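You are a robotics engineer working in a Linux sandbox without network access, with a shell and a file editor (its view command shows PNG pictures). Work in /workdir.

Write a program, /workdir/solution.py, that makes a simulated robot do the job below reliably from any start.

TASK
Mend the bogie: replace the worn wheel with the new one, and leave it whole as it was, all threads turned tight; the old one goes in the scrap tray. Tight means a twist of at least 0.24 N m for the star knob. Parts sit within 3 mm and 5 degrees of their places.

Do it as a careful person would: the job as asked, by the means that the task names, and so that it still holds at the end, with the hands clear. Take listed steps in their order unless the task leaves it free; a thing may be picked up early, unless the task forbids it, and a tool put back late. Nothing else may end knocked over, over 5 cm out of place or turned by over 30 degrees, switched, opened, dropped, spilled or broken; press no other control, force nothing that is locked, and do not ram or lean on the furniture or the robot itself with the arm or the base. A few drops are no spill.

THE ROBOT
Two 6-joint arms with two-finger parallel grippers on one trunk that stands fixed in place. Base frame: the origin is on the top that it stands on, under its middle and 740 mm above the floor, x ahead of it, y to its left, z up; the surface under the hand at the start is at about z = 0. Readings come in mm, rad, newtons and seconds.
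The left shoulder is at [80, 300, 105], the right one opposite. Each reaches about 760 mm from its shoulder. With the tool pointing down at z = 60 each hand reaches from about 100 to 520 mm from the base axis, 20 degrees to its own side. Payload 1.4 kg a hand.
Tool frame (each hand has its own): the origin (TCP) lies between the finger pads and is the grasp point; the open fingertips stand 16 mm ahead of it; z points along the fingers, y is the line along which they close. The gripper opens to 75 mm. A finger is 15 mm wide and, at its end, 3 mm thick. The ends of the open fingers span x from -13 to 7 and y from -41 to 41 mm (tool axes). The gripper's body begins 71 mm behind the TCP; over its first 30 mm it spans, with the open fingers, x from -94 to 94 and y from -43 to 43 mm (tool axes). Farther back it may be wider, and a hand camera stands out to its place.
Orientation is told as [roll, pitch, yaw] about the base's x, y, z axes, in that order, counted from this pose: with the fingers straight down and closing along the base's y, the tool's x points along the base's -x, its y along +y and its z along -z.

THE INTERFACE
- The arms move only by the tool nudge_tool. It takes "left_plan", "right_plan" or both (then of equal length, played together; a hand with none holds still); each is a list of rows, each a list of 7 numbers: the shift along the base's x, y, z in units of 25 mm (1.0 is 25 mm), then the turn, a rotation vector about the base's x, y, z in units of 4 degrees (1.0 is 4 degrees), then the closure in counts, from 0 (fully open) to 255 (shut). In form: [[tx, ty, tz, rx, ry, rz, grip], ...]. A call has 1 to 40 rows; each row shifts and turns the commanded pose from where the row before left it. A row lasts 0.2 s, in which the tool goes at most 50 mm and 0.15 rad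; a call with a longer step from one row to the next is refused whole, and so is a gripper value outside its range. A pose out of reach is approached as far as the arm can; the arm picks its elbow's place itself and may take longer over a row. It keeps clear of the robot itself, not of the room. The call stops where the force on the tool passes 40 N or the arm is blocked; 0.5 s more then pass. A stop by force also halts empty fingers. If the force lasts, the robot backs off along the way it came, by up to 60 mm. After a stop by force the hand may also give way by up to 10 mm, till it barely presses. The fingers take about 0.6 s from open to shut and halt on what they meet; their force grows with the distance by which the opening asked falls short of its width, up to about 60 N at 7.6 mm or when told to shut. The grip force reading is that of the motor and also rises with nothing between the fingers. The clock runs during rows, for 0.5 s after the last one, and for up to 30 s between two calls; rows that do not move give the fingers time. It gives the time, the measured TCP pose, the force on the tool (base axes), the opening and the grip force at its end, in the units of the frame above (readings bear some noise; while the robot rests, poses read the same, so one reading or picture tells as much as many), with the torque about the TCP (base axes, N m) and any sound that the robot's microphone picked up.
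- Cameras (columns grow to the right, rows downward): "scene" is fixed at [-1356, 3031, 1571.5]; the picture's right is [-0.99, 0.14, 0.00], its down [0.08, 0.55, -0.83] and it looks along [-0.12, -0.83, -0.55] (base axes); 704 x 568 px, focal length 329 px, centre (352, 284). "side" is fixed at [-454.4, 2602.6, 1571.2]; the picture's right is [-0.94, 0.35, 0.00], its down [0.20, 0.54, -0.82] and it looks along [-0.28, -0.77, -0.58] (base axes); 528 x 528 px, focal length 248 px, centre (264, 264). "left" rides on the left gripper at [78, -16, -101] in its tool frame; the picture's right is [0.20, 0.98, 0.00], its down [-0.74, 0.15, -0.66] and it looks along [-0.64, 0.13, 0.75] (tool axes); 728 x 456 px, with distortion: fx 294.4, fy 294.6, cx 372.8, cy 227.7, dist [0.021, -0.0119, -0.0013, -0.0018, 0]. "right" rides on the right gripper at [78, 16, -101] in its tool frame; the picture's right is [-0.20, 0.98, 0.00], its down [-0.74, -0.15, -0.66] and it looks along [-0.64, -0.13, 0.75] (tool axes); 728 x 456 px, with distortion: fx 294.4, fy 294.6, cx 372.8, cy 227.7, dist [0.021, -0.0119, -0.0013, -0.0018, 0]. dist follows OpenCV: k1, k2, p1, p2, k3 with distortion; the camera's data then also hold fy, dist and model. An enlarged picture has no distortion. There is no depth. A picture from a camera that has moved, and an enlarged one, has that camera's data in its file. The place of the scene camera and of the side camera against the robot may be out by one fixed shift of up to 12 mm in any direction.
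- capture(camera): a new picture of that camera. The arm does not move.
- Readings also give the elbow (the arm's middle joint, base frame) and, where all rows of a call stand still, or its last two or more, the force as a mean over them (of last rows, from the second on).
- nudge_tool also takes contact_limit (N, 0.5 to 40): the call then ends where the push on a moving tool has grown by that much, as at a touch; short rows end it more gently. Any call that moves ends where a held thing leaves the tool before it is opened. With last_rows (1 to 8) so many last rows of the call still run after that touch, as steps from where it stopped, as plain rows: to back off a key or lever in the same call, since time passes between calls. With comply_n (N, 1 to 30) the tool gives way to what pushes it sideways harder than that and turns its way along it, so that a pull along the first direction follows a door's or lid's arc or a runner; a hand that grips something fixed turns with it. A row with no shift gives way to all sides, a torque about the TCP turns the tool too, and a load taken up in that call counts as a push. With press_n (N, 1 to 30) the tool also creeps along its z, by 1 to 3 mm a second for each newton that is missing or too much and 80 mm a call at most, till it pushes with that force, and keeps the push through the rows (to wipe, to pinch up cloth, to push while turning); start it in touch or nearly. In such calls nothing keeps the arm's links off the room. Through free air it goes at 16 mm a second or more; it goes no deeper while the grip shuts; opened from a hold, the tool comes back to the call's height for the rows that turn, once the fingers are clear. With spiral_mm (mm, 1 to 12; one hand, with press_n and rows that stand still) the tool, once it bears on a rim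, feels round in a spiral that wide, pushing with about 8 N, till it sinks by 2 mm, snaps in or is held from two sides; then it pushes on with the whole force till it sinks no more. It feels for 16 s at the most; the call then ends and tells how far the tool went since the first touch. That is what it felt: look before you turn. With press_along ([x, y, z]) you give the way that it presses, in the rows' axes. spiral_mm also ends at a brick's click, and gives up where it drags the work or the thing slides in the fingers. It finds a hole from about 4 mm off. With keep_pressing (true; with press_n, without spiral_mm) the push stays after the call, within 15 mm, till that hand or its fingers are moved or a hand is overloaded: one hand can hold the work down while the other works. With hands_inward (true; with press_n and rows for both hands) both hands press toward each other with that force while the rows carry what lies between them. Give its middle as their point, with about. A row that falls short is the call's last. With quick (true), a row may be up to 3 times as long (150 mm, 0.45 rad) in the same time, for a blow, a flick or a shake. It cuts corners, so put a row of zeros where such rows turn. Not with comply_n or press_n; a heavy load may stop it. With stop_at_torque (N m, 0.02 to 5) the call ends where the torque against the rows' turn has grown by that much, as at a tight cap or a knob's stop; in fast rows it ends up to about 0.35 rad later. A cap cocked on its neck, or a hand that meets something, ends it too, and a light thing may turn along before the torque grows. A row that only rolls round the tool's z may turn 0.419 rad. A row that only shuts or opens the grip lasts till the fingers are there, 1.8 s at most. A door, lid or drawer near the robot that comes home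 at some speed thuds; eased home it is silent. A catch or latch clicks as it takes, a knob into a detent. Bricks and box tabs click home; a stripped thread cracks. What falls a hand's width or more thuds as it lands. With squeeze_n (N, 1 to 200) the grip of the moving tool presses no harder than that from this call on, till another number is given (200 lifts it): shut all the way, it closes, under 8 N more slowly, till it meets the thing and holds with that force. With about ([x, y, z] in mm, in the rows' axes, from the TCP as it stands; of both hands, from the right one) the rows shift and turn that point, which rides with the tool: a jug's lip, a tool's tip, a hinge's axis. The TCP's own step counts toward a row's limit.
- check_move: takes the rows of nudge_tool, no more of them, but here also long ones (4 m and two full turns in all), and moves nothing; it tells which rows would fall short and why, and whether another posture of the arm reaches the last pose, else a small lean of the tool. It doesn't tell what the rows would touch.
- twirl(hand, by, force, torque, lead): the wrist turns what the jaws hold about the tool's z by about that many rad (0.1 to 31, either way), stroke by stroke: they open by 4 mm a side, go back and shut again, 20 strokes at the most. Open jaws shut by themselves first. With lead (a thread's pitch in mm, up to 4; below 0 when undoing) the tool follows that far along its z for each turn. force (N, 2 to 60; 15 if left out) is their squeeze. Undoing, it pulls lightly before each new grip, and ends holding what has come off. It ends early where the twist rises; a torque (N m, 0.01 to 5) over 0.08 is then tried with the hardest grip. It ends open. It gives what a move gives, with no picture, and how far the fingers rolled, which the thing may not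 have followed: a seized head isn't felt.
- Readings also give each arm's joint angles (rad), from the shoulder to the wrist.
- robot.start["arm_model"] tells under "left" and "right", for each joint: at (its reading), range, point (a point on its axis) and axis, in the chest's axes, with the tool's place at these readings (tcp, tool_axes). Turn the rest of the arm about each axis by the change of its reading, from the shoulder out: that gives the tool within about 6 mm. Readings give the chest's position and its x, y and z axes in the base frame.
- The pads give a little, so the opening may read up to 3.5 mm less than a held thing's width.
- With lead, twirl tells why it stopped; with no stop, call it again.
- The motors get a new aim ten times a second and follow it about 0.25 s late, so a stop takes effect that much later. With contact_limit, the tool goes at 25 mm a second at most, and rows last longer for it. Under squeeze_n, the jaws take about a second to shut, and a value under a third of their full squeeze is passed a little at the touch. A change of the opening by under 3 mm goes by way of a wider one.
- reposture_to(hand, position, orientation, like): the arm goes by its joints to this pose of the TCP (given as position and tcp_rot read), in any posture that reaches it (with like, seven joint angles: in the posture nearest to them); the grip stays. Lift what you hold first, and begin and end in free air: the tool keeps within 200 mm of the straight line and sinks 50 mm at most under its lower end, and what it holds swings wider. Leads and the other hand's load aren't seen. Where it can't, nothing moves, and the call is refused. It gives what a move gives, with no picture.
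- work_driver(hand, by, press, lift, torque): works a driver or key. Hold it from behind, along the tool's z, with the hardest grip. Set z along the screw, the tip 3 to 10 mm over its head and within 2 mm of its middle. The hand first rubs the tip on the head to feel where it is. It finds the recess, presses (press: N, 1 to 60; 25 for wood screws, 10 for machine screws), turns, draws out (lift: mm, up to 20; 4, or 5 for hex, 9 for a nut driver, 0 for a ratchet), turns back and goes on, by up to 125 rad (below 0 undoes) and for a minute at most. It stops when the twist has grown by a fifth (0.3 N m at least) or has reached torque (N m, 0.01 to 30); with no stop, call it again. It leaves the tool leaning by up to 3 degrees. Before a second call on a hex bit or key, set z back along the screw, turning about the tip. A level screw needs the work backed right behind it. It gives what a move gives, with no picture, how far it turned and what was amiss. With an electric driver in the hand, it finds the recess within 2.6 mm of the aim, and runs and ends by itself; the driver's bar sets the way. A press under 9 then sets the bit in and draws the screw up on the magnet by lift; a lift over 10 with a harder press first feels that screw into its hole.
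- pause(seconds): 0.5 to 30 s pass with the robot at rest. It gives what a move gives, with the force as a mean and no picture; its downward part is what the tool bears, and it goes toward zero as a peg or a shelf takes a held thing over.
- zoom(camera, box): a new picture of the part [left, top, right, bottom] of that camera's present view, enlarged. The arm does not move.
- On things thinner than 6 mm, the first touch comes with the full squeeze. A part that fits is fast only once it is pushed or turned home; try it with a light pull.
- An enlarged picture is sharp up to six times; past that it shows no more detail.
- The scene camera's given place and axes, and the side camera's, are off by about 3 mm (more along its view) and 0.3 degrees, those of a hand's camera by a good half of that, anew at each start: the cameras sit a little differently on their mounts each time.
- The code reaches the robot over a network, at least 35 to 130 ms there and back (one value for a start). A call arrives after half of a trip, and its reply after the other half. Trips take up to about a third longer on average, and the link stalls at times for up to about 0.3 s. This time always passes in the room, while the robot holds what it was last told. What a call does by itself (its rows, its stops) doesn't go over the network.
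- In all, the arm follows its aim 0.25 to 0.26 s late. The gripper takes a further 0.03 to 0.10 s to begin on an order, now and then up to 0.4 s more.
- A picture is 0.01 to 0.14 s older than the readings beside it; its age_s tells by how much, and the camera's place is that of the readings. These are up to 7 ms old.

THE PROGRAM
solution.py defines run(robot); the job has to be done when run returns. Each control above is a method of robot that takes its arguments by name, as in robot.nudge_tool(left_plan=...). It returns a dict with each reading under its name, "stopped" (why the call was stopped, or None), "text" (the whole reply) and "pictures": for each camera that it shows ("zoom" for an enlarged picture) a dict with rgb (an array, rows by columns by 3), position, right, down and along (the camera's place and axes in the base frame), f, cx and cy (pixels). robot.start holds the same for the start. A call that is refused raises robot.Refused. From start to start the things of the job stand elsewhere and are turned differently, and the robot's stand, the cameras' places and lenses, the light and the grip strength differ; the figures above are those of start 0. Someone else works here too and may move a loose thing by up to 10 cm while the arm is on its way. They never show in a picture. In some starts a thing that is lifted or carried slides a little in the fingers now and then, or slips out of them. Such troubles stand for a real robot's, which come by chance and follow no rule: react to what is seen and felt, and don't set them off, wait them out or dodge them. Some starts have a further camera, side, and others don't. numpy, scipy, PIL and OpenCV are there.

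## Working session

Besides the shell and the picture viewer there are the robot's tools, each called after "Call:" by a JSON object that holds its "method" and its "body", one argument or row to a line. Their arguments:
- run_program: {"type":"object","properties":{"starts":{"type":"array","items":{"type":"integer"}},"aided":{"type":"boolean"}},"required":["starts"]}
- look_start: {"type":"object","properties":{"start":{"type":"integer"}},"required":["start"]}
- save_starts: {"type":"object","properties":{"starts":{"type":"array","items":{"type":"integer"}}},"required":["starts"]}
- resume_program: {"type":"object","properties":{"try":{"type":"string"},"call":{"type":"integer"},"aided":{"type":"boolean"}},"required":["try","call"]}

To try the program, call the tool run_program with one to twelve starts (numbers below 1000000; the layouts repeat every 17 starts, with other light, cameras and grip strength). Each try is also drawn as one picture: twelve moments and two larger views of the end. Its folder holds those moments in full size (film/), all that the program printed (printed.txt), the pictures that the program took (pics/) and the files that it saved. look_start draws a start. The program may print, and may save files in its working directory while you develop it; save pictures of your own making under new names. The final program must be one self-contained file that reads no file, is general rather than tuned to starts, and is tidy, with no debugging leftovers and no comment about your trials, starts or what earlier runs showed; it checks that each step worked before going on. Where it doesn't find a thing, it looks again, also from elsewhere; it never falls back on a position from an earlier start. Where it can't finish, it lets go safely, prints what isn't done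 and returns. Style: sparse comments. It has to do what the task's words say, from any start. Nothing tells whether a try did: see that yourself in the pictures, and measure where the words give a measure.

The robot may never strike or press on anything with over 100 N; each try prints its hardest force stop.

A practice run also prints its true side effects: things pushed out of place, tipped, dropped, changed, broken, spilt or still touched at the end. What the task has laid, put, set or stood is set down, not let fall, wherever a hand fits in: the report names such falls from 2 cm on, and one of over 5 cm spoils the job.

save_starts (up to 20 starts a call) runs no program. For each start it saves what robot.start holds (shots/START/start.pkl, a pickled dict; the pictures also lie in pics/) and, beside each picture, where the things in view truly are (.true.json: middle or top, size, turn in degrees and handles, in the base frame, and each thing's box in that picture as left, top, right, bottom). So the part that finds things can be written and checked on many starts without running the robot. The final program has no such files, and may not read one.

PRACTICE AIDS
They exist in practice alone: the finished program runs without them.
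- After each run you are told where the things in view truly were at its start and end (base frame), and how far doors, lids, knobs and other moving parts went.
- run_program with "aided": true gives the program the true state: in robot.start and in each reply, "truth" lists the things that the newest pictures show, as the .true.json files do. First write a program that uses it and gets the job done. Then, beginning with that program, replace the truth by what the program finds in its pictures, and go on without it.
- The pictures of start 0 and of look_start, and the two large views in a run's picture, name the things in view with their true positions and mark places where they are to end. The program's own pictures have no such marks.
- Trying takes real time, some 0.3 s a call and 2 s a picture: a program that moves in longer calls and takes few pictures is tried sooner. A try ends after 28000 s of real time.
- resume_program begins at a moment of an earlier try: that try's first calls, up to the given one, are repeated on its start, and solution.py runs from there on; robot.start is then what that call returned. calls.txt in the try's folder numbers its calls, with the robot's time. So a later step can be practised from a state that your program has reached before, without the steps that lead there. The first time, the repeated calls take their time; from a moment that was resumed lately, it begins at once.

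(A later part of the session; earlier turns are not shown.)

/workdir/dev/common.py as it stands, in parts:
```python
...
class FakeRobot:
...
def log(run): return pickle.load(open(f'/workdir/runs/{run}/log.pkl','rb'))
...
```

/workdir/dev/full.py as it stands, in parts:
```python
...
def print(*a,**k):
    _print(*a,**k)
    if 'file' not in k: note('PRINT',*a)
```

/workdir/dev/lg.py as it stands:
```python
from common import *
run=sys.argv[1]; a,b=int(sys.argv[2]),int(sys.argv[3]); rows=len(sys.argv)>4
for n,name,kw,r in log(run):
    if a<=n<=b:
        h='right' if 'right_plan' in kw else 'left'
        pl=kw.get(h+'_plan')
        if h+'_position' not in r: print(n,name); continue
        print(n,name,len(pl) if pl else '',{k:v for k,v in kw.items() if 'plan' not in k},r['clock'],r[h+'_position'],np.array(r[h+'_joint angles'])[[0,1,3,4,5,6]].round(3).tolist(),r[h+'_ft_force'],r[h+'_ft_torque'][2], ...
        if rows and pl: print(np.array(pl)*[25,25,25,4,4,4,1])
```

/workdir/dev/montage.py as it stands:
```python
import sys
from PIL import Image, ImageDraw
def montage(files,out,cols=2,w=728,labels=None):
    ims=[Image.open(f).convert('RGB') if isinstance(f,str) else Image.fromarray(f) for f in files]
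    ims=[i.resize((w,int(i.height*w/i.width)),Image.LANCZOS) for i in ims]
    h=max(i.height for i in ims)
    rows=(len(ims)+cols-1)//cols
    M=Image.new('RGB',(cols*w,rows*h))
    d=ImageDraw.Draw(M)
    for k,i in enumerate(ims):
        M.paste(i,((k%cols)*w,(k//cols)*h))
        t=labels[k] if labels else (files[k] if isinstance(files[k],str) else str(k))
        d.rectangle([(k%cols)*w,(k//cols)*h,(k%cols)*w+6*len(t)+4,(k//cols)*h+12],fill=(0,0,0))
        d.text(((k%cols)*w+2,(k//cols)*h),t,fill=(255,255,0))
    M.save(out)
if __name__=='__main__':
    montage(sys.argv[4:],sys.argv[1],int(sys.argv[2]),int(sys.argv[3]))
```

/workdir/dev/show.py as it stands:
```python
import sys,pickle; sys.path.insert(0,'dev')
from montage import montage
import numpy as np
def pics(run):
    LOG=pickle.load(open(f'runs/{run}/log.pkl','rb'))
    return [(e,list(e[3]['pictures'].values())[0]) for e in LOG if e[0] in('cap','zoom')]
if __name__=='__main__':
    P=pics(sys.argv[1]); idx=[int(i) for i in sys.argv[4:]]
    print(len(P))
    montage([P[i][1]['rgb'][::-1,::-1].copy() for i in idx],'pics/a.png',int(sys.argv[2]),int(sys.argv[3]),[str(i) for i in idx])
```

```bash
cd /workdir && cut -c1-220 runs/028_start2/trace.txt | sed -n 1,140p
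```

```text
7 look l True 0.75 [ 1.5 -0.7 -5.6 -0.3 -0.3  0.6]
9 look l True 0.86 [-0.5 -0.2 -0.8 -0.1  0.2 -0.1]
11 look l True 0.92 [-0.5 -1.6  0.3  0.2 -0.1 -0.4]
11 flaws [-12.24  10.56  -4.38   4.04  13.88 -12.66  -2.16  -0.32   0.72  -0.57  -0.84   0.2   -0.9   -6.35   3.08]
12 look l True 0.91 [-0.1  0.4 -0.2 -0.1 -0.  -0. ]
12   find new wheel False (0.0, 0.0, 2) None [([448.0, 91.0, 38.0], 180.0, 0), ([25.0, 109.0, 13.0], -112.0, 0), ([400.0, 91.0, 65.0], -180.0, 0), ([352.0, 91.0, 38.0], 180.0, 0)] 5
12   find scrap tray True (0.77, 0.81, 1) [689.4  89.1  -2.9] yaw -0.5 tilt 0.7 [([680.0, 91.0, 18.0], -180.0, 0)] 5
14 look l True 0.74 [ 0.3 -0.2 -0.3 -0.  -0.1 -0. ]
14   find new wheel False (0.0, 0.0, 0) None [([448.0, 91.0, 38.0], 180.0, 0), ([25.0, 109.0, 13.0], -112.0, 0), ([400.0, 91.0, 65.0], -180.0, 0), ([352.0, 91.0, 38.0], 180.0, 0)] 6
16 look l True 0.91 [-2.  -0.5  1.6 -0.   0.1 -0.2]
16   find new wheel False (0.0, 0.0, 2) None [([448.0, 91.0, 38.0], 180.0, 0), ([25.0, 109.0, 13.0], -112.0, 0), ([400.0, 91.0, 65.0], -180.0, 0), ([352.0, 91.0, 38.0], 180.0, 0)] 6
18 look l True 0.84 [-0.9  6.4 -2.1  0.1  0.5  0.1]
18   find new wheel False (0.0, 0.0, 2) None [([448.0, 91.0, 38.0], 180.0, 0), ([25.0, 109.0, 13.0], -112.0, 0), ([400.0, 91.0, 65.0], -180.0, 0), ([352.0, 91.0, 38.0], 180.0, 0)] 7
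20 look l True 0.92 [-0.2  3.3 -0.8  0.   0.3 -0. ]
20   find new wheel False (0.0, 0.0, 2) None [([448.0, 91.0, 38.0], 180.0, 0), ([25.0, 109.0, 13.0], -112.0, 0), ([400.0, 91.0, 65.0], -180.0, 0), ([352.0, 91.0, 38.0], 180.0, 0)] 7
22 look l False 0.0 [ 0.3 -0.2  0.2 -0.1 -0.2  0. ]
22   find new wheel False (0.0, 0.0, 0) None [([448.0, 91.0, 38.0], 180.0, 0), ([25.0, 109.0, 13.0], -112.0, 0), ([400.0, 91.0, 65.0], -180.0, 0), ([352.0, 91.0, 38.0], 180.0, 0)] 7
24 look l False 0.0 [0. 0. 0. 0. 0. 0.]
24   find new wheel False (0.0, 0.0, 0) None [([448.0, 91.0, 38.0], 180.0, 0), ([25.0, 109.0, 13.0], -112.0, 0), ([400.0, 91.0, 65.0], -180.0, 0), ([352.0, 91.0, 38.0], 180.0, 0)] 8
26 look l True 0.86 [-1.3 -0.7 -0.  -0.1  0.2 -0.3]
26   find new wheel False (0.0, 0.0, 2) None [([448.0, 91.0, 38.0], 180.0, 0), ([25.0, 109.0, 13.0], -112.0, 0), ([400.0, 91.0, 65.0], -180.0, 0), ([352.0, 91.0, 38.0], 180.0, 0)] 8
28 look l True 0.81 [ 0.2  0.8 -0.7  0.2  0.1  0.3]
28   find new wheel True (0.74, 0.98, 1) [ 24.5 106.6   0.4] yaw 50.0 tilt 0.1 [([25.0, 109.0, 13.0], -112.0, 0)] 9
28 STEP take off the right knob
30 look l True 0.77 [ 1.1 -0.9 -0.2 -0.1 -0.2 -0. ]
30   confirm right knob True (0.6, 0.7, 3) [354.5  90.1  61.7] yaw -179.7 tilt 0.1 [([352.0, 91.0, 70.0], -180.0, 0)]
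32 turn True 67.6 over 0.81 spin 2.03 [ 1.3 -0.6  0.6  0.9 -0.1 -0. ] [-1.3 -0.5 -8.8] -0.09 32.6 [([352.0, 91.0, 71.0], 53.0, 0)]
34 turn True 76.1 over 1.62 spin 2.03 [ 1.4  0.6 -1.1  1.1 -0.2 -0. ] [-1.5 -0.7 -9.8] -0.07 32.6 [([352.0, 91.0, 72.0], -74.0, 0)]
36 turn True 84.6 over 2.43 spin 2.03 [ 1.3  0.1 -0.6  1.   0.1 -0. ] [-0.9  0.1 -9.6] -0.12 32.2 [([352.0, 91.0, 73.0], 157.0, 0)]
38 turn True 93.2 over 3.25 spin 2.04 [ 0.7 -0.2 -1.   1.3 -0.4  0. ] [ -0.6   0.5 -10.4] -0.1 32.2 [([352.0, 91.0, 74.0], 33.0, 0)]
40 turn True 101.7 over 4.06 spin 2.03 [ 0.8  0.5 -1.4  1.1 -0.3  0. ] [ -1.9  -0.7 -10.7] -0.1 32.6 [([352.0, 91.0, 75.0], -92.0, 0)]
42 turn True 110.3 over 4.87 spin 2.03 [ 1.5  0.6 -0.9  0.9 -0.3  0. ] [-0.8  0.1 -7.7] -0.12 32.9 [([352.0, 91.0, 75.0], 141.0, 0)]
44   settle True 1 [-1.  -0.9 -1.3  0.1 -0.1 -0. ]
45 turn True 119.9 over 5.68 spin 2.03 [ 0.8  0.3 -0.9  0.9 -0.1 -0. ] [-0.2  0.3 -8.9] -0.08 32.6 [([352.0, 91.0, 76.0], 14.0, 0)]
47 turn True 128.4 over 6.49 spin 2.03 [ 1.1  1.6 -2.3  1.6  0.2 -0. ] [ -1.7   0.6 -12.9] -0.08 31.9 [([352.0, 91.0, 77.0], -113.0, 0)]
49   settle True 1 [ 1.  -1.5 -1.4 -0.2 -0.8  0. ]
50 turn True 137.8 over 7.3 spin 2.03 [ 0.2 -2.7 -0.6 -0.   0.2  0. ] [-0.5  0.3 -7.3] -0.06 32.2 [([352.0, 91.0, 78.0], 124.0, 0)]
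52 turn True 146.3 over 7.5 spin 2.04 [-2.5 -1.7 12.2 -0.6  0.2  0. ] [-0.2  1.6 -2.6] -0.06 32.4 [([348.0, 91.0, 93.0], -1.0, 1)]
54 look l True 0.87 [-1.5 -0.1 -0.  -0.  -0.1  0.1]
54   confirm right knob True (0.85, 0.95, 1) [348.9  89.7  86.8] yaw -0.4 tilt 2.1 [([346.0, 92.0, 96.0], -1.0, 0)]
57 look l True 0.91 [-0.5  0.6  0.1  0.1  0.1 -0.3]
57   confirm right knob True (0.88, 0.98, 1) [346.7 181.2  13.4] yaw -89.9 tilt 1.7 [([345.0, 182.0, 22.0], -90.0, 2)]
60 look l False 0.48 [ 0.5 -0.   0.  -0.1  0.   0.2]
60   confirm right knob True (0.85, 0.95, 3) [347.9 179.9  -0.2] yaw -89.7 tilt 1.1 [([344.0, 182.0, 9.0], -90.0, 0)]
60 STEP take off the left knob
62 look l True 0.91 [ 1.9  0.1  0.6 -0.1 -0.3 -0.1]
62   confirm left knob True (0.55, 0.73, 3) [450.5  90.3  61.5] yaw -179.8 tilt 0.1 [([448.0, 91.0, 70.0], -180.0, 0)]
64   settle True 1 [ 0.8 -0.5 -2.3  0.5 -0.7  0.2]
65 turn True 171.8 over 0.32 spin 1.25 [ 0.5  0.7 -2.7  0.9  0.8 -0. ] [-7.9  4.  -4.2] -0.06 32.2 [([448.0, 91.0, 71.0], -89.0, 0)]
67   settle True 1 [-1.2  0.5 -1.4  0.6 -0.3  0. ]
68 turn True 179.2 over 0.63 spin 1.24 [-1.2 -0.6 -1.6  0.3  0.7  0. ] [-8.8  5.  -7.2] -0.11 32.4 [([448.0, 91.0, 71.0], 2.0, 0)]
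70   settle True 1 [-0.  -0.5 -1.9  0.6 -0.3  0.1]
71 turn True 186.2 over 0.95 spin 1.24 [-0.2  0.2 -2.5  0.6  0.7  0. ] [-8.   3.5 -8.4] -0.07 32.4 [([448.0, 91.0, 71.0], 93.0, 0)]
73   settle True 1 [-0.5 -0.2 -3.3  0.4 -0.4  0.1]
74 turn True 193.1 over 1.27 spin 1.25 [-0.3  0.1 -3.2  0.6  1.3  0. ] [-9.3  5.5 -4.9] -0.09 32.4 [([448.0, 91.0, 72.0], -177.0, 0)]
76   settle True 1 [-1.5  0.7 -0.7  0.8 -0.3  0. ]
77 turn True 200.1 over 1.58 spin 1.24 [-1.9 -1.7 -0.9  0.4  1.   0. ] [-9.3  3.8 -4.4] -0.05 32.4 [([448.0, 91.0, 72.0], -86.0, 0)]
79   settle True 1 [ 0.  -0.5 -1.9  0.6 -0.5  0.1]
80 turn True 207.5 over 1.9 spin 1.25 [-0.6 -0.2 -1.8  0.6  0.9  0. ] [-7.6  3.5 -4. ] -0.08 32.4 [([448.0, 91.0, 72.0], 5.0, 0)]
82   settle True 1 [ 0.5 -1.2 -2.7  0.7 -0.7  0. ]
83 turn True 214.8 over 2.22 spin 1.25 [ 0.1  0.3 -4.1  0.9  0.9  0. ] [-7.7  4.2 -7.1] -0.08 32.6 [([448.0, 91.0, 73.0], 96.0, 0)]
86   settle True 2 [ 0.1  0.6 -1.8  0.5 -0.5  0.1]
86   reach_down 3
87 turn True 223.0 over 2.54 spin 1.24 [-0.3  0.3 -2.6  0.5  0.9  0. ] [-9.3  3.3 -4.7] -0.08 32.6 [([448.0, 91.0, 73.0], -173.0, 0)]
89   settle True 1 [-0.5 -0.  -2.9  1.  -0.3  0.1]
90 turn True 229.9 over 2.85 spin 1.24 [-1.3 -0.7 -2.7  0.6  0.9  0. ] [-10.1   4.6  -5.7] -0.08 32.9 [([448.0, 91.0, 73.0], -82.0, 0)]
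92   settle True 1 [ 1.1 -0.8 -1.6  0.7 -0.7  0.1]
93 turn True 236.9 over 3.17 spin 1.24 [ 0.3  0.5 -1.9  0.7  0.6 -0. ] [-9.6  4.4 -7. ] -0.06 32.6 [([448.0, 91.0, 74.0], 9.0, 0)]
98   settle False 4 [ 0.7 -0.  -1.7  0.6 -0.5  0.2]
101   settle True 1 [ 0.1  0.1 -1.4  0.5 -0.4  0. ]
101   reach_down 8
102 turn True 250.6 over 3.49 spin 1.25 [-0.7 -0.3 -1.9  0.8  0.5 -0. ] [-8.8  4.8 -5.7] -0.06 32.9 [([448.0, 91.0, 74.0], 100.0, 0)]
104 turn True 256.8 over 3.8 spin 1.25 [-1.  -0.6 -1.2  0.4  0.8  0. ] [-10.6   4.4  -1.8] -0.08 32.9 [([448.0, 91.0, 74.0], -168.0, 0)]
107   settle True 2 [-2.  -0.6 -2.9  0.4  0.2 -0. ]
107   reach_down 3
108 turn True 264.7 over 4.12 spin 1.24 [-1.8 -1.3 -2.3  0.5  1.1  0. ] [-8.9  4.1 -7. ] -0.08 32.9 [([448.0, 91.0, 75.0], -78.0, 0)]
110   settle True 1 [ 1.1 -1.  -2.5  0.8 -1.   0.1]
111 turn True 272.1 over 4.44 spin 1.24 [ 0.4  0.5 -2.9  0.9  0.6 -0. ] [-9.6  4.5 -5. ] -0.06 32.9 [([448.0, 91.0, 75.0], 13.0, 0)]
113   settle True 1 [-1.9 -0.7 -2.8  0.3  0.4 -0.1]
114 turn True 279.7 over 4.75 spin 1.24 [-1.5 -0.9 -3.5  0.4  1.   0. ] [-9.6  3.8 -3.3] -0.08 32.9 [([448.0, 91.0, 75.0], 105.0, 0)]
117   settle True 2 [-0.9  0.3 -0.4  0.9 -0.3  0.1]
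117   reach_down 3
118 turn True 287.8 over 5.07 spin 1.24 [-0.6 -0.2 -0.7  0.8  0.3 -0. ] [-8.9  4.4 -5.3] -0.06 32.6 [([448.0, 91.0, 76.0], -164.0, 0)]
121   settle True 2 [ 0.2  0.1 -2.9  0.3 -0.4  0.2]
121   reach_down 3
122 turn True 295.9 over 5.39 spin 1.24 [ 0.   0.4 -3.2  0.8  0.7 -0. ] [-9.   4.5 -3.4] -0.1 32.6 [([448.0, 91.0, 76.0], -72.0, 0)]
124 turn True 302.5 over 5.7 spin 1.24 [-0.9 -0.8 -1.   0.8  0.8  0. ] [-9.2  5.4 -2.5] -0.09 32.6 [([448.0, 91.0, 76.0], 19.0, 0)]
126   settle True 1 [-1.8 -1.5 -2.6  0.3  0.2 -0.2]
127 turn True 309.7 over 6.02 spin 1.24 [-0.7 -0.2 -2.8  0.8  1.   0. ] [-9.4  4.3 -2.9] -0.09 32.4 [([448.0, 91.0, 76.0], 111.0, 0)]
132   settle False 4 [-2.7 -0.4 -1.8  0.4  0.  -0. ]
134   settle True 1 [-0.2  0.7 -2.8  0.6 -0.3  0.2]
135   reach_down 8
136 turn True 323.7 over 6.34 spin 1.24 [-1.8 -1.3 -3.1  0.5  1.1  0. ] [-10.    4.4  -3.3] -0.07 32.4 [([448.0, 91.0, 77.0], -157.0, 0)]
136 PRINT Trying again: the left knob doesn't come off.
138 look l True 0.78 [-0.4  0.4 -0.3  0.   0.3 -0.1]
138   find left knob True (0.68, 0.82, 9) [451.2  90.9  67.3] yaw 143.4 tilt 0.1 [([448.0, 91.0, 77.0], -157.0, 0)] 17
140 look l True 0.71 [-0.4 -0.8  0.7 -0.2 -0.1  0. ]
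140   confirm left knob True (0.61, 0.73, 3) [451.1  90.6  67.4] yaw 143.6 tilt 0.2 [([448.0, 91.0, 77.0], -157.0, 0)]
142   settle True 1 [ 1.3 -0.9 -2.9  0.9 -1.   0.2]
143 turn True 338.6 over 5.68 spin 1.25 [-0.   0.4 -3.1  1.1  0.5 -0. ] [-8.1  5.  -5.1] -0.07 32.2 [([448.0, 91.0, 77.0], -64.0, 0)]
146   settle True 2 [ 0.  -0.1 -2.8  0.7 -0.8  0.1]
146   reach_down 3
147 turn True 346.6 over 6.0 spin 1.24 [-0.9 -0.  -2.9  0.8  0.6 -0. ] [-8.2  2.5 -6.1] -0.12 32.2 [([448.0, 91.0, 77.0], 27.0, 0)]
149   settle True 1 [-1.6 -0.5 -2.6  0.3  0.3 -0. ]
150 turn True 353.8 over 6.31 spin 1.24 [-1.5 -0.9 -2.6  0.4  1.   0. ] [-9.6  5.3 -2.8] -0.1 32.2 [([448.0, 91.0, 78.0], 119.0, 0)]
153   settle True 2 [-2.  -0.6 -2.8  0.3  0.  -0.1]
153   reach_down 3
154 turn True 362.4 over 6.63 spin 1.24 [-2.  -0.9  8.8 -0.1  0.5  0. ] [-6.1  2.7 -2.3] -0.08 32.2 [([447.0, 92.0, 90.0], -150.0, 0)]
156 look l True 0.76 [ 0.2  1.3  0.4  0.   0.1 -0.1]
156   confirm left knob True (0.84, 0.93, 1) [448.1  91.9  87.5] yaw 150.9 tilt 1.6 [([446.0, 93.0, 96.0], -149.0, 0)]
156 PRINT Trying again: the hand can't get to where the left knob is or has to go.
158 look l True 0.7 [ 0.4  0.4 -0.   0.  -0.   0. ]
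158   confirm left knob True (0.83, 0.93, 1) [447.4  91.7  87.9] yaw 150.9 tilt 1.9 [([446.0, 93.0, 96.0], -149.0, 0)]
158 PRINT Trying again: the hand can't get to where the left knob is or has to go.
160 look l True 0.7 [ 0.2  0.2  0.1 -0.  -0.   0. ]
160   confirm left knob True (0.83, 0.93, 1) [447.4  91.6  87.9] yaw 150.9 tilt 2.0 [([446.0, 93.0, 96.0], -149.0, 0)]
160 PRINT Trying again: the hand can't get to where the left knob is or has to go.
162 look l True 0.71 [-0.   0.3  0.1  0.   0.   0. ]
162   confirm left knob True (0.82, 0.92, 1) [446.7  91.9  87.8] yaw 150.8 tilt 2.0 [([445.0, 93.0, 95.0], -149.0, 1)]
162 PRINT Trying again: the hand can't get to where the left knob is or has to go.
164 look l True 0.7 [ 0.2 -0.1 -0.  -0.1 -0.  -0. ]
164   confirm left knob True (0.83, 0.93, 1) [446.7  91.7  87.8] yaw 150.8 tilt 2.0 [([445.0, 93.0, 95.0], -149.0, 1)]
164 PRINT FAILED the hand can't get to where the left knob is or has to go 164
164 PRINT real 347 cpu 26
166 look l True 0.74 [0.  0.1 0.  0.  0.  0. ]
166   confirm left knob True (0.8, 0.9, 1) [446.5  91.8  87.7] yaw 150.8 tilt 2.1 [([445.0, 93.0, 95.0], -149.0, 1)]
166 PRINT While clearing the left hand: the hand can't get to where the left knob is or has to go.
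168 look l True 0.77 [ 0.1  0.  -0.1 -0.   0.  -0. ]
168   confirm left knob True (0.8, 0.9, 1) [446.5  91.8  87.6] yaw 150.8 tilt 2.1 [([445.0, 93.0, 95.0], -149.0, 1)]
168 PRINT While clearing the left hand: the hand can't get to where the left knob is or has to go.
171 look l True 0.75 [-1.   0.4 -0.1  0.1  0.2 -0. ]
171   confirm left knob False (0.29, 0.38, 3) [442.6  93.8  76.2] yaw 150.8 tilt 2.0 [([435.0, 96.0, 76.0], -143.0, 48)]
```

```bash
cd /workdir && grep -n -B12 -A8 "PRINT Trying" runs/028_start5/trace.txt | cut -c1-200; echo ======; grep -E "STEP|PRINT|reach_down|settle False|eased" runs/028_start1/trace.txt | cut -c1-200
```

```text
161-284 turn True 574.6 over 5.14 spin -2.08 [-0.4 -0.1  0.7 -0.6 -0.2 -0. ] [1.8 0.1 2.4] 0.1 32.0 [([259.0, 198.0, 76.0], 77.0, 0)]
162-286 turn True 584.3 over 4.3 spin -2.08 [ 0.1  0.1  0.9 -0.4 -0.5  0. ] [ 1.9 -0.8  3.5] 0.07 32.0 [([259.0, 198.0, 75.0], -163.0, 0)]
163-288 turn True 593.6 over 3.46 spin -2.09 [-0.8  0.3  0.3 -0.7  0.2 -0. ] [ 1.2 -1.1  1.7] 0.07 32.1 [([259.0, 198.0, 75.0], -45.0, 0)]
164-290 turn True 603.2 over 2.61 spin -2.08 [ 0.1  0.5  0.9 -0.4 -0.2 -0. ] [ 1.1 -0.2  1.8] 0.08 32.1 [([259.0, 198.0, 74.0], 74.0, 0)]
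165-292 turn True 612.5 over 1.77 spin -2.09 [-0.5 -0.3  0.8 -0.6 -0.1 -0. ] [ 2.3 -1.   3.1] 0.09 32.1 [([259.0, 198.0, 73.0], -167.0, 0)]
166-294 turn True 622.6 over 0.93 spin -2.09 [-0.5  0.   1.  -0.6 -0.4  0. ] [ 2.8 -3.4  3.3] 0.06 32.5 [([259.0, 198.0, 72.0], -49.0, 0)]
167-296 turn True 632.7 over 0.08 spin -2.09 [-1.3 -0.4  1.7 -0.6 -0.1 -0. ] [ 1.1 -2.3  2.3] 0.08 32.5 [([259.0, 198.0, 71.0], 69.0, 0)]
168-298 turn False 648.2 over 0.0 spin -1.59 [-0.3 -0.7  0.9 -0.3 -0.  -0. ] [0.6 0.5 0.5] -0.1 32.6 [([259.0, 198.0, 71.0], -146.0, 0)]
169-305   settle True 1 [-0.3 -0.5  0.3  0.5 -0.7  0.5]
170-306 turn False 659.2 over 0.0 spin 2.04 [ 0.3 -0.7  0.1  0.2  0.1 -0. ] [ 4.6 -0.1  2.4] -0.33 32.5 [([259.0, 198.0, 70.0], -174.0, 0)]
171-314 look l True 0.88 [ 1.   0.   0.3 -0.  -0.2  0.2]
172-314   confirm left knob False (0.31, 0.39, 3) [261.4 199.3  62. ] yaw -158.2 tilt 0.0 [([259.0, 198.0, 70.0], 173.0, 0)]
173:314 PRINT Trying again: the left knob isn't seen on its stud.
174-315 look l True 0.91 [ 0.5 -0.2 -0.1 -0.1 -0.1 -0. ]
175-315   find left knob True (0.45, 0.57, 11) [262.5 199.9  59.9] yaw 112.0 tilt 0.0 [([259.0, 198.0, 70.0], 173.0, 0)] 44
176-317 look l True 0.87 [-1.4  0.7 -0.4  0.2  0.2  0.1]
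177-317   confirm left knob True (0.38, 0.48, 3) [262.5 199.9  59.9] yaw 112.5 tilt 0.2 [([259.0, 198.0, 70.0], 173.0, 0)]
178-319 turn False 675.9 over 0.0 spin 2.05 [ 0.3 -1.2 -0.7 -0.4  0.7  0. ] [ 1.6 -0.2  0. ] -0.39 32.3 [([259.0, 198.0, 70.0], 167.0, 0)]
179-324 look l True 0.91 [ 0.4 -0.3  0.4 -0.1 -0.1 -0.1]
180-324   confirm left knob True (0.41, 0.53, 3) [261.6 199.2  61.6] yaw 104.5 tilt 0.3 [([259.0, 198.0, 70.0], 165.0, 0)]
181-324 PRINT done
======
22 STEP take off the right knob
52 STEP take off the left knob
72   reach_down 3
83   reach_down 4
92 STEP take off the guard
107 STEP put the worn wheel in the scrap tray
116   settle False 4 [ 2.1 -2.5  3.2 -0.1 -0.1 -0.2]
122   settle False 4 [ 3.8 -2.7  2.5 -0.1 -0.2 -0.2]
125   reach_down 14
139 STEP fit the new wheel
146   reach_down 3
157   eased 6 [-1.7  0.4 -9.3  2.4  5.5 -1.2] [-1.9  1.5 -1.7]
167   eased 10 [-0.4  0.3 -8.8  2.5  4.5 -1.4] [-2.4  1.8 -2.5]
170 STEP fit the guard
179   settle False 4 [ 2.6 -3.2  4.6 -0.4  0.   0.1]
182   reach_down 8
215   eased 28 [ 0.1 -1.  -9.2  2.9  4.5  0.1] [-1.5  1.2 -2.4]
218 STEP fit the left knob
227   settle False 4 [-0.8 -3.4  2.8  1.5  1.6 -0.2]
232   settle False 4 [ 0.7 -2.   3.3  0.7  0.5  0.5]
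237   settle False 4 [ 1.8 -3.5  2.4  0.1  0.1 -0.2]
242   settle False 4 [ 1.4 -4.5  2.5  0.1  0.1 -0.1]
247   settle False 4 [-1.1 -3.   3.3  1.1  1.2  0. ]
251 PRINT Trying again: the fingers don't get round the left knob.
275   reach_down 4
308   eased 28 [-2.1 -0.5 -4.6  3.9 10.4 -3.3] [-3.6  1.2 -0.5]
311 STEP fit the right knob
320   settle False 4 [-0.6  0.8  5.4  0.8  0.5  0.1]
327   settle False 4 [ 1.6 -2.   2.6  0.2  0.2 -0. ]
334   settle False 4 [ 1.8 -2.2  2.6  0.1  0.1 -0. ]
336 PRINT Trying again: the fingers don't get round the right knob.
431   eased 82 [-1.4  0.6 -4.3 10.1 15.2 -0.9] [-0.7 -0.2  4.4]
434 STEP screw the right knob tight
452   reach_down 4
475 STEP screw the left knob tight
513 PRINT done
513 PRINT real 958 cpu 54
```

```bash
cd /workdir && sed -n '/STEP take off the right/,/^40 /p' runs/028_start4/trace.txt | cut -c1-200 | head -30; OMP_NUM_THREADS=1 python3 dev/lg.py 028_start4 21 36; grep flaws runs/028_start*/trace.txt
```

```text
16 STEP take off the right knob
18 look l True 0.88 [ 0.2 -0.1  0.4  0.1 -0.1 -0. ]
18   confirm right knob True (0.77, 0.89, 3) [309.4 101.   62.1] yaw -91.1 tilt 0.1 [([309.0, 102.0, 70.0], -90.0, 0)]
20 turn True 41.2 over 0.82 spin 2.03 [ 0.1  1.2 -1.6  1.4  0.  -0. ] [ -1.3   0.7 -12.3] -0.11 32.4 [([309.0, 102.0, 71.0], 129.0, 0)]
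22 turn True 50.6 over 1.58 spin 2.02 [ 0.3  1.3 -0.1  1.1 -0.1 -0. ] [-1.3  0.8 -9. ] -0.1 32.7 [([309.0, 102.0, 72.0], -11.0, 0)]
24 turn True 59.5 over 2.34 spin 2.03 [ 0.4  0.8 -0.2  1.2  0.2 -0. ] [ 0.2 -0.3 -8.7] -0.09 32.4 [([309.0, 102.0, 73.0], -151.0, 0)]
25 PRINT   [25] left : row 1 (row 1: the arm can't take that pose from this posture; short by 0.0 mm and 0.052 rad)
26 PRINT   [26] left : row 2 (row 2: joint 6 at its end (1 is at the shoulder); short by 7.0 mm and 0.14 rad)
29   settle False 4 [ 2.   1.   0.1  0.2  0.  -0.7]
31   settle True 1 [ 1.8 -1.4 -0.2 -0.7 -0.6 -0.2]
32   reach_down 8
33 turn True 78.5 over 3.1 spin 2.02 [-0.1 -1.1  0.4 -0.9  1.4  0. ] [ -2.1   0.5 -10.4] -0.07 32.1 [([309.0, 102.0, 74.0], 66.0, 0)]
34 PRINT   [34] left : row 1 (row 1: the arm can't take that pose from this posture; short by 0.0 mm and 0.052 rad)
36   settle True 2 [-0.1  0.2 -0.5  0.5  0.6 -0.3]
36   reach_down 3
37 turn True 92.4 over 3.87 spin 2.02 [ 0.3  0.4  0.4  0.7  0.3 -0. ] [ -3.4   1.3 -10.1] -0.08 32.7 [([309.0, 102.0, 74.0], -75.0, 0)]
39 turn True 101.8 over 4.63 spin 2.02 [ 0.3  0.8 -1.4  0.9  0.3 -0. ] [ -1.9  -0.7 -11.7] -0.06 32.4 [([309.0, 102.0, 75.0], 146.0, 0)]
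41 turn True 110.7 over 5.39 spin 2.03 [ 0.2  1.2  1.   0.5  0.5 -0. ] [-1.3 -0.1 -9.1] -0.11 32.1 [([309.0, 102.0, 76.0], 5.0, 0)]
43 turn True 119.6 over 6.15 spin 2.02 [ 0.5  1.9  1.9  0.7  0.2 -0. ] [-2.6  0.5 -9.8] -0.1 32.7 [([309.0, 102.0, 77.0], -136.0, 0)]
45 turn True 127.7 over 6.91 spin 2.02 [ 0.2  0.6  2.1  0.3 -0.  -0. ] [-0.7 -0.9 -8. ] -0.1 32.7 [([309.0, 102.0, 77.0], 83.0, 0)]
47 turn True 136.3 over 7.5 spin 2.05 [ 0.7  0.8 12.3 -0.2 -0.3 -0. ] [ 0.8  0.7 -2.6] -0.04 32.1 [([309.0, 103.0, 89.0], -57.0, 1)]
49 look l True 0.76 [-1.1 -1.1 -1.  -0.1  0.1 -0. ]
49   confirm right knob True (0.87, 0.96, 1) [311.  101.4  90.4] yaw -57.3 tilt 0.9 [([310.0, 102.0, 99.0], -56.0, 0)]
52 look l True 0.95 [-0.   2.7  0.3  0.1  0.1  0.1]
52   confirm right knob True (0.89, 0.97, 1) [229.5  74.8  15.7] yaw 153.4 tilt 2.7 [([231.0, 74.0, 23.0], 154.0, 1)]
55 look l True 0.78 [-1.2  0.3 -0.3  0.1  0.1  0. ]
55   confirm right knob True (0.78, 0.86, 3) [230.7  73.5   1.9] yaw 152.8 tilt 2.3 [([232.0, 73.0, 9.0], 154.0, 0)]
55 STEP take off the left knob
57 look l True 0.69 [ 0.9 -0.6 -0.   0.1 -0.3  0. ]
57   confirm left knob True (0.6, 0.73, 3) [310.7 197.4  61.6] yaw -90.5 tilt 0.1 [([309.0, 198.0, 70.0], -90.0, 0)]
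21 nudge_tool 17 {'quick': True} 46.7 [308.9, 105.2, 82.0] [0.792, 0.169, 1.81, 1.178, 1.55, -1.669] [0.2, -0.1, 2.1] 0.05 47.4 
22 nudge_tool 15 {'quick': True} 50.6 [308.3, 102.8, 83.9] [0.541, 0.14, 1.838, 1.189, 1.573, 1.911] [-1.3, 0.8, -9.0] -0.1 32.7 
23 nudge_tool 17 {'quick': True} 55.7 [309.4, 104.8, 82.3] [0.794, 0.171, 1.806, 1.18, 1.553, -1.663] [0.8, 0.4, 1.8] 0.05 46.8 
24 nudge_tool 15 {'quick': True} 59.5 [308.4, 102.3, 84.5] [0.543, 0.145, 1.829, 1.197, 1.573, 1.915] [0.2, -0.3, -8.7] -0.09 32.4 
25 nudge_tool 17 {'quick': True} 61.4 [309.3, 101.9, 83.6] [0.545, 0.148, 1.829, 1.192, 1.576, 1.92] [-0.3, -0.3, 0.1] 0.01 47.4 
26 nudge_tool 18 {} 62.5 [306.4, 106.4, 98.3] [0.546, 0.147, 1.77, 1.3, 1.583, 2.035] [0.1, 0.9, -2.4] -0.02 47.4 
27 nudge_tool 30 {} 69.1 [311.3, 104.6, 92.7] [0.785, 0.192, 1.738, 1.243, 1.545, -1.639] [2.4, -3.2, 0.0] 0.06 47.4 
28 nudge_tool 2 {} 70.2 [312.8, 108.5, 85.4] [0.785, 0.173, 1.794, 1.196, 1.567, -1.682] [2.7, -3.6, 0.9] 0.02 47.4 
29 nudge_tool 1 {} 71.0 [313.4, 107.7, 84.1] [0.78, 0.171, 1.799, 1.187, 1.559, -1.681] [-2.1, 1.2, -0.9] -0.06 47.4 
30 nudge_tool 3 {} 72.2 [313.1, 103.7, 103.7] [0.789, 0.152, 1.742, 1.239, 1.557, -1.672] [2.6, -1.0, 0.7] -0.05 47.4 
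31 nudge_tool 1 {} 73.0 [312.5, 105.4, 103.6] [0.787, 0.154, 1.742, 1.246, 1.555, -1.667] [0.6, -0.5, 0.2] -0.01 47.4 
32 nudge_tool 5 {} 74.7 [312.0, 106.5, 83.4] [0.787, 0.166, 1.808, 1.175, 1.559, -1.667] [0.0, -0.2, 1.9] -0.01 47.4 
33 nudge_tool 15 {'quick': True} 78.5 [307.9, 100.3, 86.0] [0.525, 0.148, 1.829, 1.196, 1.529, 1.892] [-2.1, 0.5, -10.4] -0.07 32.1 
34 nudge_tool 17 {'quick': True} 80.8 [308.8, 99.7, 85.4] [0.525, 0.15, 1.829, 1.19, 1.531, 1.895] [0.5, -0.3, -0.4] -0.04 47.1 
35 nudge_tool 30 {} 87.5 [313.0, 104.2, 110.8] [0.789, 0.164, 1.7, 1.283, 1.555, -1.655] [2.7, -2.8, 2.2] 0.05 47.1 
36 nudge_tool 2 {} 88.5 [310.5, 105.7, 84.5] [0.791, 0.18, 1.787, 1.201, 1.555, -1.672] [0.2, -0.4, 1.8] 0.06 47.1 
runs/028_start1/trace.txt:11 flaws [-17.91  -0.92  -1.89  15.3   27.11 -33.33  -2.47  -0.    -0.49  -1.21  -1.95  -0.67   3.8  -11.09  -0.18]
runs/028_start2/trace.txt:11 flaws [-12.24  10.56  -4.38   4.04  13.88 -12.66  -2.16  -0.32   0.72  -0.57  -0.84   0.2   -0.9   -6.35   3.08]
runs/028_start4/trace.txt:11 flaws [  5.07   1.5   -3.06 -11.99  15.48  -5.7   -2.4    0.47   0.65  -1.35  -0.37  -1.23  -3.24  -1.44   1.03]
runs/028_start5/trace.txt:11 flaws [ -7.82   5.52   3.76  32.29 -35.05   4.42  -1.91  -0.35  -0.45  -0.7    0.3   -0.2    9.54   2.96   0.26]
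```

```bash
cd /workdir && OMP_NUM_THREADS=1 python3 dev/lg.py 028_start4 24 26 r | head -70; OMP_NUM_THREADS=1 python3 - <<'E'
import sys; sys.path.insert(0,'dev')
from common import *
for e in log('028_start4'):
    if e[0] in (25,26): print(e[3]['text'])
print(FakeRobot(4).start['arm_model']['left']['range'])
E
```

```text
24 nudge_tool 15 {'quick': True} 59.5 [308.4, 102.3, 84.5] [0.543, 0.145, 1.829, 1.197, 1.573, 1.915] [0.2, -0.3, -8.7] -0.09 32.4 
[[  0.     0.     0.     0.     0.     0.   255.  ]
 [  5.36   8.03   9.86   1.69  -1.02  21.18 255.  ]
 [ -0.74  -0.05   0.26   0.41  -0.33  18.37 255.  ]
 [ -0.71  -0.3    0.23   0.4   -0.31  18.37 255.  ]
 [ -0.61  -0.52   0.19   0.4   -0.29  18.37 255.  ]
 [ -0.47  -0.68   0.12   0.4   -0.27  18.37 255.  ]
 [ -0.23  -0.78   0.1    0.41  -0.25  18.37 255.  ]
 [  0.46  -1.14   3.2   -1.3   -2.04  18.38 255.  ]
 [  0.18  -0.71   0.04  -0.17   0.17  18.38 255.  ]
 [  0.36  -0.57   0.01  -0.18   0.17  18.38 255.  ]
 [  0.51  -0.37  -0.02  -0.19   0.17  18.38 255.  ]
 [  0.62  -0.14  -0.04  -0.2    0.17  18.38 255.  ]
 [ -2.91  -4.44  -0.05  -0.2    0.18  17.34 255.  ]
 [  0.22  -0.13  16.8    0.09   0.15  -0.   255.  ]
 [ -0.11   0.07   2.75   0.     0.    -0.   255.  ]]
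25 nudge_tool 17 {'quick': True} 61.4 [309.3, 101.9, 83.6] [0.545, 0.148, 1.829, 1.192, 1.576, 1.92] [-0.3, -0.3, 0.1] 0.01 47.4 
[[  0.     0.     0.     0.     0.     0.    95.  ]
 [ -0.06   1.55  10.05  -1.16   0.63  -2.12  95.  ]
 [  0.49   0.32 -11.7    0.66   1.57 -21.92  95.  ]
 [ -3.36  -3.99   0.09  -0.83  -0.18 -22.94  95.  ]
 [  0.25   0.55  -0.09  -0.8   -0.15 -21.91  95.  ]
 [  0.31   0.52  -0.24  -0.78  -0.12 -21.91  95.  ]
 [  0.26   0.5   -0.35  -0.77  -0.08 -21.91  95.  ]
 [ -3.36   3.47   3.76  -1.39  -1.16 -21.91  95.  ]
 [  4.11  -2.9   -1.35  -1.1   -1.36 -21.92  95.  ]
 [  0.11   0.36  -0.42  -0.16  -0.58 -21.91  95.  ]
 [  0.06   0.33  -0.35  -0.18  -0.6  -21.91  95.  ]
 [  0.03   0.27  -0.2   -0.2   -0.62 -21.91  95.  ]
 [  0.     0.     0.     0.     0.     0.    95.  ]
 [  0.     0.     0.     0.     0.     0.    95.  ]
 [ -0.36   0.37 -20.54   1.46   1.43   0.    95.  ]
 [ -0.26   0.27  -8.89   0.2    0.19   0.    95.  ]
 [ -0.1    0.1   -2.48  -0.    -0.     0.    95.  ]]
26 nudge_tool 18 {} 62.5 [306.4, 106.4, 98.3] [0.546, 0.147, 1.77, 1.3, 1.583, 2.035] [0.1, 0.9, -2.4] -0.02 47.4 
[[-3.27  5.02  0.73  1.98  0.38  7.78 95.  ]
 [-3.27  5.02  0.73  1.98  0.38  7.78 95.  ]
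 [-3.27  5.02  0.73  1.98  0.38  7.78 95.  ]
 [-3.27  5.02  0.73  1.98  0.38  7.78 95.  ]
 [-3.27  5.02  0.73  1.98  0.38  7.78 95.  ]
 [-3.27  5.02  0.73  1.98  0.38  7.78 95.  ]
 [-3.27  5.02  0.73  1.98  0.38  7.78 95.  ]
 [-3.27  5.02  0.73  1.98  0.38  7.78 95.  ]
 [-3.27  5.02  0.73  1.98  0.38  7.78 95.  ]
 [-3.27  5.02  0.73  1.98  0.38  7.78 95.  ]
 [-3.27  5.02  0.73  1.98  0.38  7.78 95.  ]
 [-3.27  5.02  0.73  1.98  0.38  7.78 95.  ]
 [-3.27  5.02  0.73  1.98  0.38  7.78 95.  ]
 [-3.27  5.02  0.73  1.98  0.38  7.78 95.  ]
 [-3.27  5.02  0.73  1.98  0.38  7.78 95.  ]
 [-3.27  5.02  0.73  1.98  0.38  7.78 95.  ]
 [-3.27  5.02  0.73  1.98  0.38  7.78 95.  ]
 [-3.27  5.02  0.73  1.98  0.38  7.78 95.  ]]
clock: 61.4
left_position: [309.3, 101.9, 83.6]
left_tcp_rot: [0.025, -0.014, 1.375]
left_ft_force: [-0.3, -0.3, 0.1]
left_ft_torque: [0.0, -0.02, 0.01]
left_width: 47.4
left_gripper_force: 0.0
left_joint angles: [0.545, 0.148, 0.0, 1.829, 1.192, 1.576, 1.92]
left_elbow: [110.1, 270.1, 366.1]
left hand out of reach, approached as far as the arm can: row 1 (row 1: the arm can't take that pose from this posture; short by 0.0 mm and 0.052 rad)
right_position: [398.2, -293.6, 121.2]
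right_tcp_rot: [0.012, 0.021, -0.008]
right_ft_force: [0.2, 0.0, 0.1]
right_ft_torque: [0.03, 0.05, 0.02]
right_width: 75.0
right_gripper_force: 0.0
right_joint angles: [0.01, 0.454, 0.0, 1.286, 1.422, 1.559, 0.019]
right_elbow: [196.1, -298.8, 342.0]
left joints allow a turn about the tool's z of: [4.189, 0.0]
chest position: [-0.0, 0.2, 105.1]
chest axes: [[1.0, 0.0, 0.0], [0.0, 1.0, 0.0], [0.0, 0.0, 1.0]]
clock: 62.5
left_position: [306.4, 106.4, 98.3]
left_tcp_rot: [0.061, -0.043, 1.487]
left_ft_force: [0.1, 0.9, -2.4]
left_ft_torque: [-0.05, -0.05, -0.02]
left_width: 47.4
left_gripper_force: 0.1
left_joint angles: [0.546, 0.147, 0.0, 1.77, 1.3, 1.583, 2.035]
left_elbow: [110.1, 270.1, 366.1]
left hand out of reach, approached as far as the arm can: row 2 (row 2: joint 6 at its end (1 is at the shoulder); short by 7.0 mm and 0.14 rad)
right_position: [398.2, -293.6, 121.2]
right_tcp_rot: [0.012, 0.021, -0.008]
right_ft_force: [0.4, 0.4, -0.1]
right_ft_torque: [0.04, 0.03, -0.01]
right_width: 75.0
right_gripper_force: 0.0
right_joint angles: [0.01, 0.454, 0.0, 1.286, 1.422, 1.559, 0.019]
right_elbow: [196.1, -298.8, 342.0]
left joints allow a turn about the tool's z of: [4.189, 0.0]
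chest position: [-0.0, 0.2, 105.1]
chest axes: [[1.0, 0.0, 0.0], [0.0, 1.0, 0.0], [0.0, 0.0, 1.0]]
[[-2.58309, 3.01942], [-1.53589, 2.05949], [0.0, 0.0], [0.03491, 3.05433], [-1.53589, 1.53589], [0.03491, 3.10669], [-2.05949, 2.05949]]
```

```bash
cd /workdir && grep -c "can't take that pose" runs/02[0-8]*/printed.txt; grep -h "can't take that pose" runs/0*/printed.txt | cut -c1-150 | sort | uniq -c | sort -rn | head -20; sed -n '/STEP fit the guard/,/STEP screw the right/p' runs/028_start1/trace.txt | cut -c1-170
```

```text
runs/020_start0/printed.txt:0
runs/020_start2/printed.txt:0
runs/020_start3/printed.txt:0
runs/020_start8/printed.txt:0
runs/021_start0/printed.txt:0
runs/022_start0/printed.txt:0
runs/023_start0/printed.txt:0
runs/024_start0/printed.txt:0
runs/024_start2/printed.txt:0
runs/024_start3/printed.txt:0
runs/024_start8/printed.txt:0
runs/025_start0/printed.txt:0
runs/026_start0/printed.txt:0
runs/026_start13/printed.txt:0
runs/026_start2/printed.txt:0
runs/026_start9/printed.txt:0
runs/027_start0/printed.txt:1
runs/027_start2/printed.txt:0
runs/027_start4/printed.txt:1
runs/027_start5/printed.txt:0
runs/028_start1/printed.txt:0
runs/028_start2/printed.txt:0
runs/028_start4/printed.txt:3
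runs/028_start5/printed.txt:0
      1   [72] left : row 1 (row 1: the arm can't take that pose from this posture; short by 0.0 mm and 0.052 rad)
      1   [66] left : row 1 (row 1: the arm can't take that pose from this posture; short by 0.0 mm and 0.052 rad)
      1   [56] left : row 1 (row 1: the arm can't take that pose from this posture; short by 0.0 mm and 0.052 rad)
      1   [34] left : row 1 (row 1: the arm can't take that pose from this posture; short by 0.0 mm and 0.052 rad)
      1   [25] left : row 1 (row 1: the arm can't take that pose from this posture; short by 0.0 mm and 0.052 rad)
170 STEP fit the guard
173 look l False 0.0 [-0.2 -0.4  0.1  0.2  0.  -0.2]
173   confirm guard True (0.95, 0.99, 1) [212.1  17.5   1.9] yaw 151.6 tilt 1.0 [([205.0, 23.0, 13.0], 150.0, 0)]
179   settle False 4 [ 2.6 -3.2  4.6 -0.4  0.   0.1]
182   settle True 1 [ 0.1  1.5  3.1  1.1  0.6 -0.2]
182   reach_down 8
185 look l False 0.0 [0. 0. 0. 0. 0. 0.]
185   confirm guard True (0.95, 1.0, 1) [212.8  14.8  18.2] yaw 151.7 tilt 0.5 [([204.0, 20.0, 29.0], 150.0, 0)]
189 look l True 0.82 [-0.  -0.5 -0.1 -0.1 -0.   0.1]
189   confirm guard True (0.87, 0.92, 1) [265.3 243.2  81.8] yaw -88.1 tilt 1.4 [([262.0, 247.0, 95.0], -90.0, 0)]
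200 look l True 0.83 [ 0.2  0.8  0.4  0.2 -0.   0.1]
200   confirm guard True (0.89, 0.94, 1) [262.8 247.8  83.8] yaw -88.4 tilt 1.5 [([260.0, 251.0, 97.0], -90.0, 1)]
207 look l True 0.84 [ 0.4  0.  -0.1 -0.  -0.1  0.1]
207   confirm guard True (0.86, 0.91, 1) [263.4 246.6  84.5] yaw -88.1 tilt 1.8 [([260.0, 250.0, 98.0], -90.0, 1)]
214   line_up 25 [ 0.7 -0.9  5.6  2.1 -0.1  0.1]
215   eased 28 [ 0.1 -1.  -9.2  2.9  4.5  0.1] [-1.5  1.2 -2.4]
218 look l True 0.78 [-0.2  0.2 -0.3 -0.1  0.2  0.1]
218   confirm guard True (0.89, 0.92, 1) [261.9 245.8  51.4] yaw -88.6 tilt 0.7 [([259.0, 249.0, 65.0], -90.0, 0)]
218 STEP fit the left knob
221 look l False 0.47 [-0.2 -0.4  0.2  0.1 -0.  -0.3]
221   confirm left knob True (0.59, 0.73, 3) [210.  407.1   1.3] yaw 171.7 tilt 2.3 [([213.0, 411.0, 9.0], 170.0, 0)]
227   settle False 4 [-0.8 -3.4  2.8  1.5  1.6 -0.2]
232   settle False 4 [ 0.7 -2.   3.3  0.7  0.5  0.5]
237   settle False 4 [ 1.8 -3.5  2.4  0.1  0.1 -0.2]
242   settle False 4 [ 1.4 -4.5  2.5  0.1  0.1 -0.1]
247   settle False 4 [-1.1 -3.   3.3  1.1  1.2  0. ]
250   settle True 2 [ 0.8 -2.4  3.1  0.7  0.4  0.5]
251 PRINT Trying again: the fingers don't get round the left knob.
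253 look l True 0.76 [-1.1  0.3  0.5 -0.3  0.   0.1]
253   find left knob False (0.37, 0.52, 14) [210.  407.1   1.3] yaw 171.7 tilt 2.3 [([213.0, 411.0, 9.0], 170.0, 0)] 36
255 look l True 0.88 [ 0.7 -0.4 -0.3  0.2 -0.  -0.1]
255   find left knob False (0.41, 0.63, 4) [210.  407.1   1.3] yaw 171.7 tilt 2.3 [([213.0, 411.0, 9.0], 170.0, 0)] 37
257 look l True 0.89 [-0.5  0.2  0.2  0.1  0.2 -0.1]
257   find left knob False (0.0, 0.0, 4) [210.  407.1   1.3] yaw 171.7 tilt 2.3 [([213.0, 411.0, 9.0], 170.0, 0)] 37
259 look l True 0.82 [ 0.8  0.2  0.   0.2 -0.3  0. ]
259   find left knob False (0.14, 0.32, 6) [210.  407.1   1.3] yaw 171.7 tilt 2.3 [([213.0, 411.0, 9.0], 170.0, 0)] 38
261 look l False 0.0 [-0.3 -0.2 -0.3 -0.2  0.2  0.1]
261   find left knob False (0.31, 0.48, 5) [210.  407.1   1.3] yaw 171.7 tilt 2.3 [([213.0, 411.0, 9.0], 170.0, 0)] 38
263 look l True 1.0 [ 0.2 -0.3  0.1 -0.1 -0.1 -0. ]
263   find left knob False (0.0, 0.0, 9) [210.  407.1   1.3] yaw 171.7 tilt 2.3 [([213.0, 411.0, 9.0], 170.0, 0)] 39
265 look l True 0.88 [-0.   0.4  0.2 -0.1  0.   0.2]
265   find left knob False (0.33, 0.47, 12) [210.  407.1   1.3] yaw 171.7 tilt 2.3 [([213.0, 411.0, 9.0], 170.0, 0)] 40
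267 look l True 0.88 [-0.2 -0.7  0.1  0.   0.  -0.2]
267   find left knob True (0.62, 0.83, 6) [209.6 405.6   1.3] yaw 171.8 tilt 2.1 [([213.0, 411.0, 9.0], 170.0, 0)] 41
270 look l False 0.47 [ 0.1  0.5 -0.3  0.1  0.   0. ]
270   confirm left knob True (0.57, 0.71, 3) [210.4 407.1   1.3] yaw 171.9 tilt 2.1 [([213.0, 411.0, 9.0], 170.0, 0)]
275   settle True 3 [ 1.2 -1.9  3.1  0.8  0.5  0.4]
275   reach_down 4
278 look l False 0.37 [0. 0. 0. 0. 0. 0.]
278   confirm left knob True (0.71, 0.85, 1) [213.9 402.1  18.3] yaw 170.4 tilt 2.6 [([215.0, 406.0, 26.0], 169.0, 1)]
282 look l True 0.83 [-0.5 -0.1  0.2 -0.1  0.1 -0. ]
282   confirm left knob True (0.6, 0.75, 1) [264.2 292.6  84.5] yaw -179.8 tilt 0.2 [([263.0, 296.0, 93.0], 179.0, 2)]
307   line_up 25 [ 0.9 -1.3  7.4  3.7  5.1 -3.2]
308   eased 28 [-2.1 -0.5 -4.6  3.9 10.4 -3.3] [-3.6  1.2 -0.5]
311 look l True 0.88 [-0.1  0.4  0.2 -0.1  0.   0.2]
311   confirm left knob True (0.47, 0.62, 3) [260.4 294.6  68.9] yaw -179.6 tilt 1.5 [([259.0, 298.0, 78.0], 179.0, 0)]
311 STEP fit the right knob
314 look l True 0.79 [-0.2  0.1  0.2  0.2 -0.1 -0.2]
314   confirm right knob True (0.69, 0.79, 3) [189.1 129.4   0.6] yaw -27.3 tilt 1.5 [([185.0, 135.0, 9.0], -29.0, 0)]
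320   settle False 4 [-0.6  0.8  5.4  0.8  0.5  0.1]
322   settle True 1 [ 0.8  0.5  1.4  0.8  0.5 -0.4]
327   settle False 4 [ 1.6 -2.   2.6  0.2  0.2 -0. ]
329   settle True 1 [ 1.3 -1.4  2.1  0.5  0.3 -0. ]
334   settle False 4 [ 1.8 -2.2  2.6  0.1  0.1 -0. ]
336 PRINT Trying again: the fingers don't get round the right knob.
338 look l True 0.88 [-0.2  0.   0.1  0.1 -0.   0. ]
338   find right knob True (0.68, 0.82, 16) [189.3 129.    1. ] yaw -26.7 tilt 1.4 [([185.0, 135.0, 9.0], -29.0, 0)] 46
341 look l True 0.92 [-0.2  0.5 -0.1 -0.1  0.1 -0. ]
341   confirm right knob True (0.72, 0.83, 3) [188.9 129.5   1.3] yaw -27.5 tilt 1.5 [([185.0, 135.0, 9.0], -29.0, 0)]
344   settle True 1 [-0.9  1.2  3.1  0.7  0.7 -0.2]
347 look l True 0.66 [-0.4 -0.3 -0.5 -0.1  0.1 -0. ]
347   confirm right knob True (0.79, 0.92, 1) [191.9 124.9  18.2] yaw -26.8 tilt 0.2 [([187.0, 131.0, 26.0], -29.0, 0)]
351 look l True 0.89 [ 0.8 -0.6 -0.3 -0.1 -0.1  0. ]
351   confirm right knob True (0.64, 0.76, 1) [266.4 196.3  82.8] yaw 12.6 tilt 0.6 [([262.0, 199.0, 92.0], 10.0, 1)]
354 look l True 0.89 [-0.1  0.8  0.3  0.2 -0.  -0.1]
354   confirm right knob True (0.7, 0.82, 1) [263.5 199.7  85.2] yaw 12.6 tilt 2.1 [([259.0, 203.0, 94.0], 10.0, 1)]
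376   line_up 25 [ 1.4 -0.5  8.3  4.   2.6 -0.1]
403   line_up 25 [ 3.9 -1.7  8.2  5.2  4.9 -0.5]
430   line_up 25 [ 0.4 -0.5  7.2  7.8 10.8 -0.8]
431   eased 82 [-1.4  0.6 -4.3 10.1 15.2 -0.9] [-0.7 -0.2  4.4]
434 look l True 0.86 [ 0.5 -0.2 -0.3 -0.1 -0.1  0.1]
434   confirm right knob True (0.48, 0.61, 3) [263.4 198.7  68.6] yaw 9.4 tilt 1.5 [([259.0, 202.0, 78.0], 8.0, 0)]
434 STEP screw the right knob tight
```

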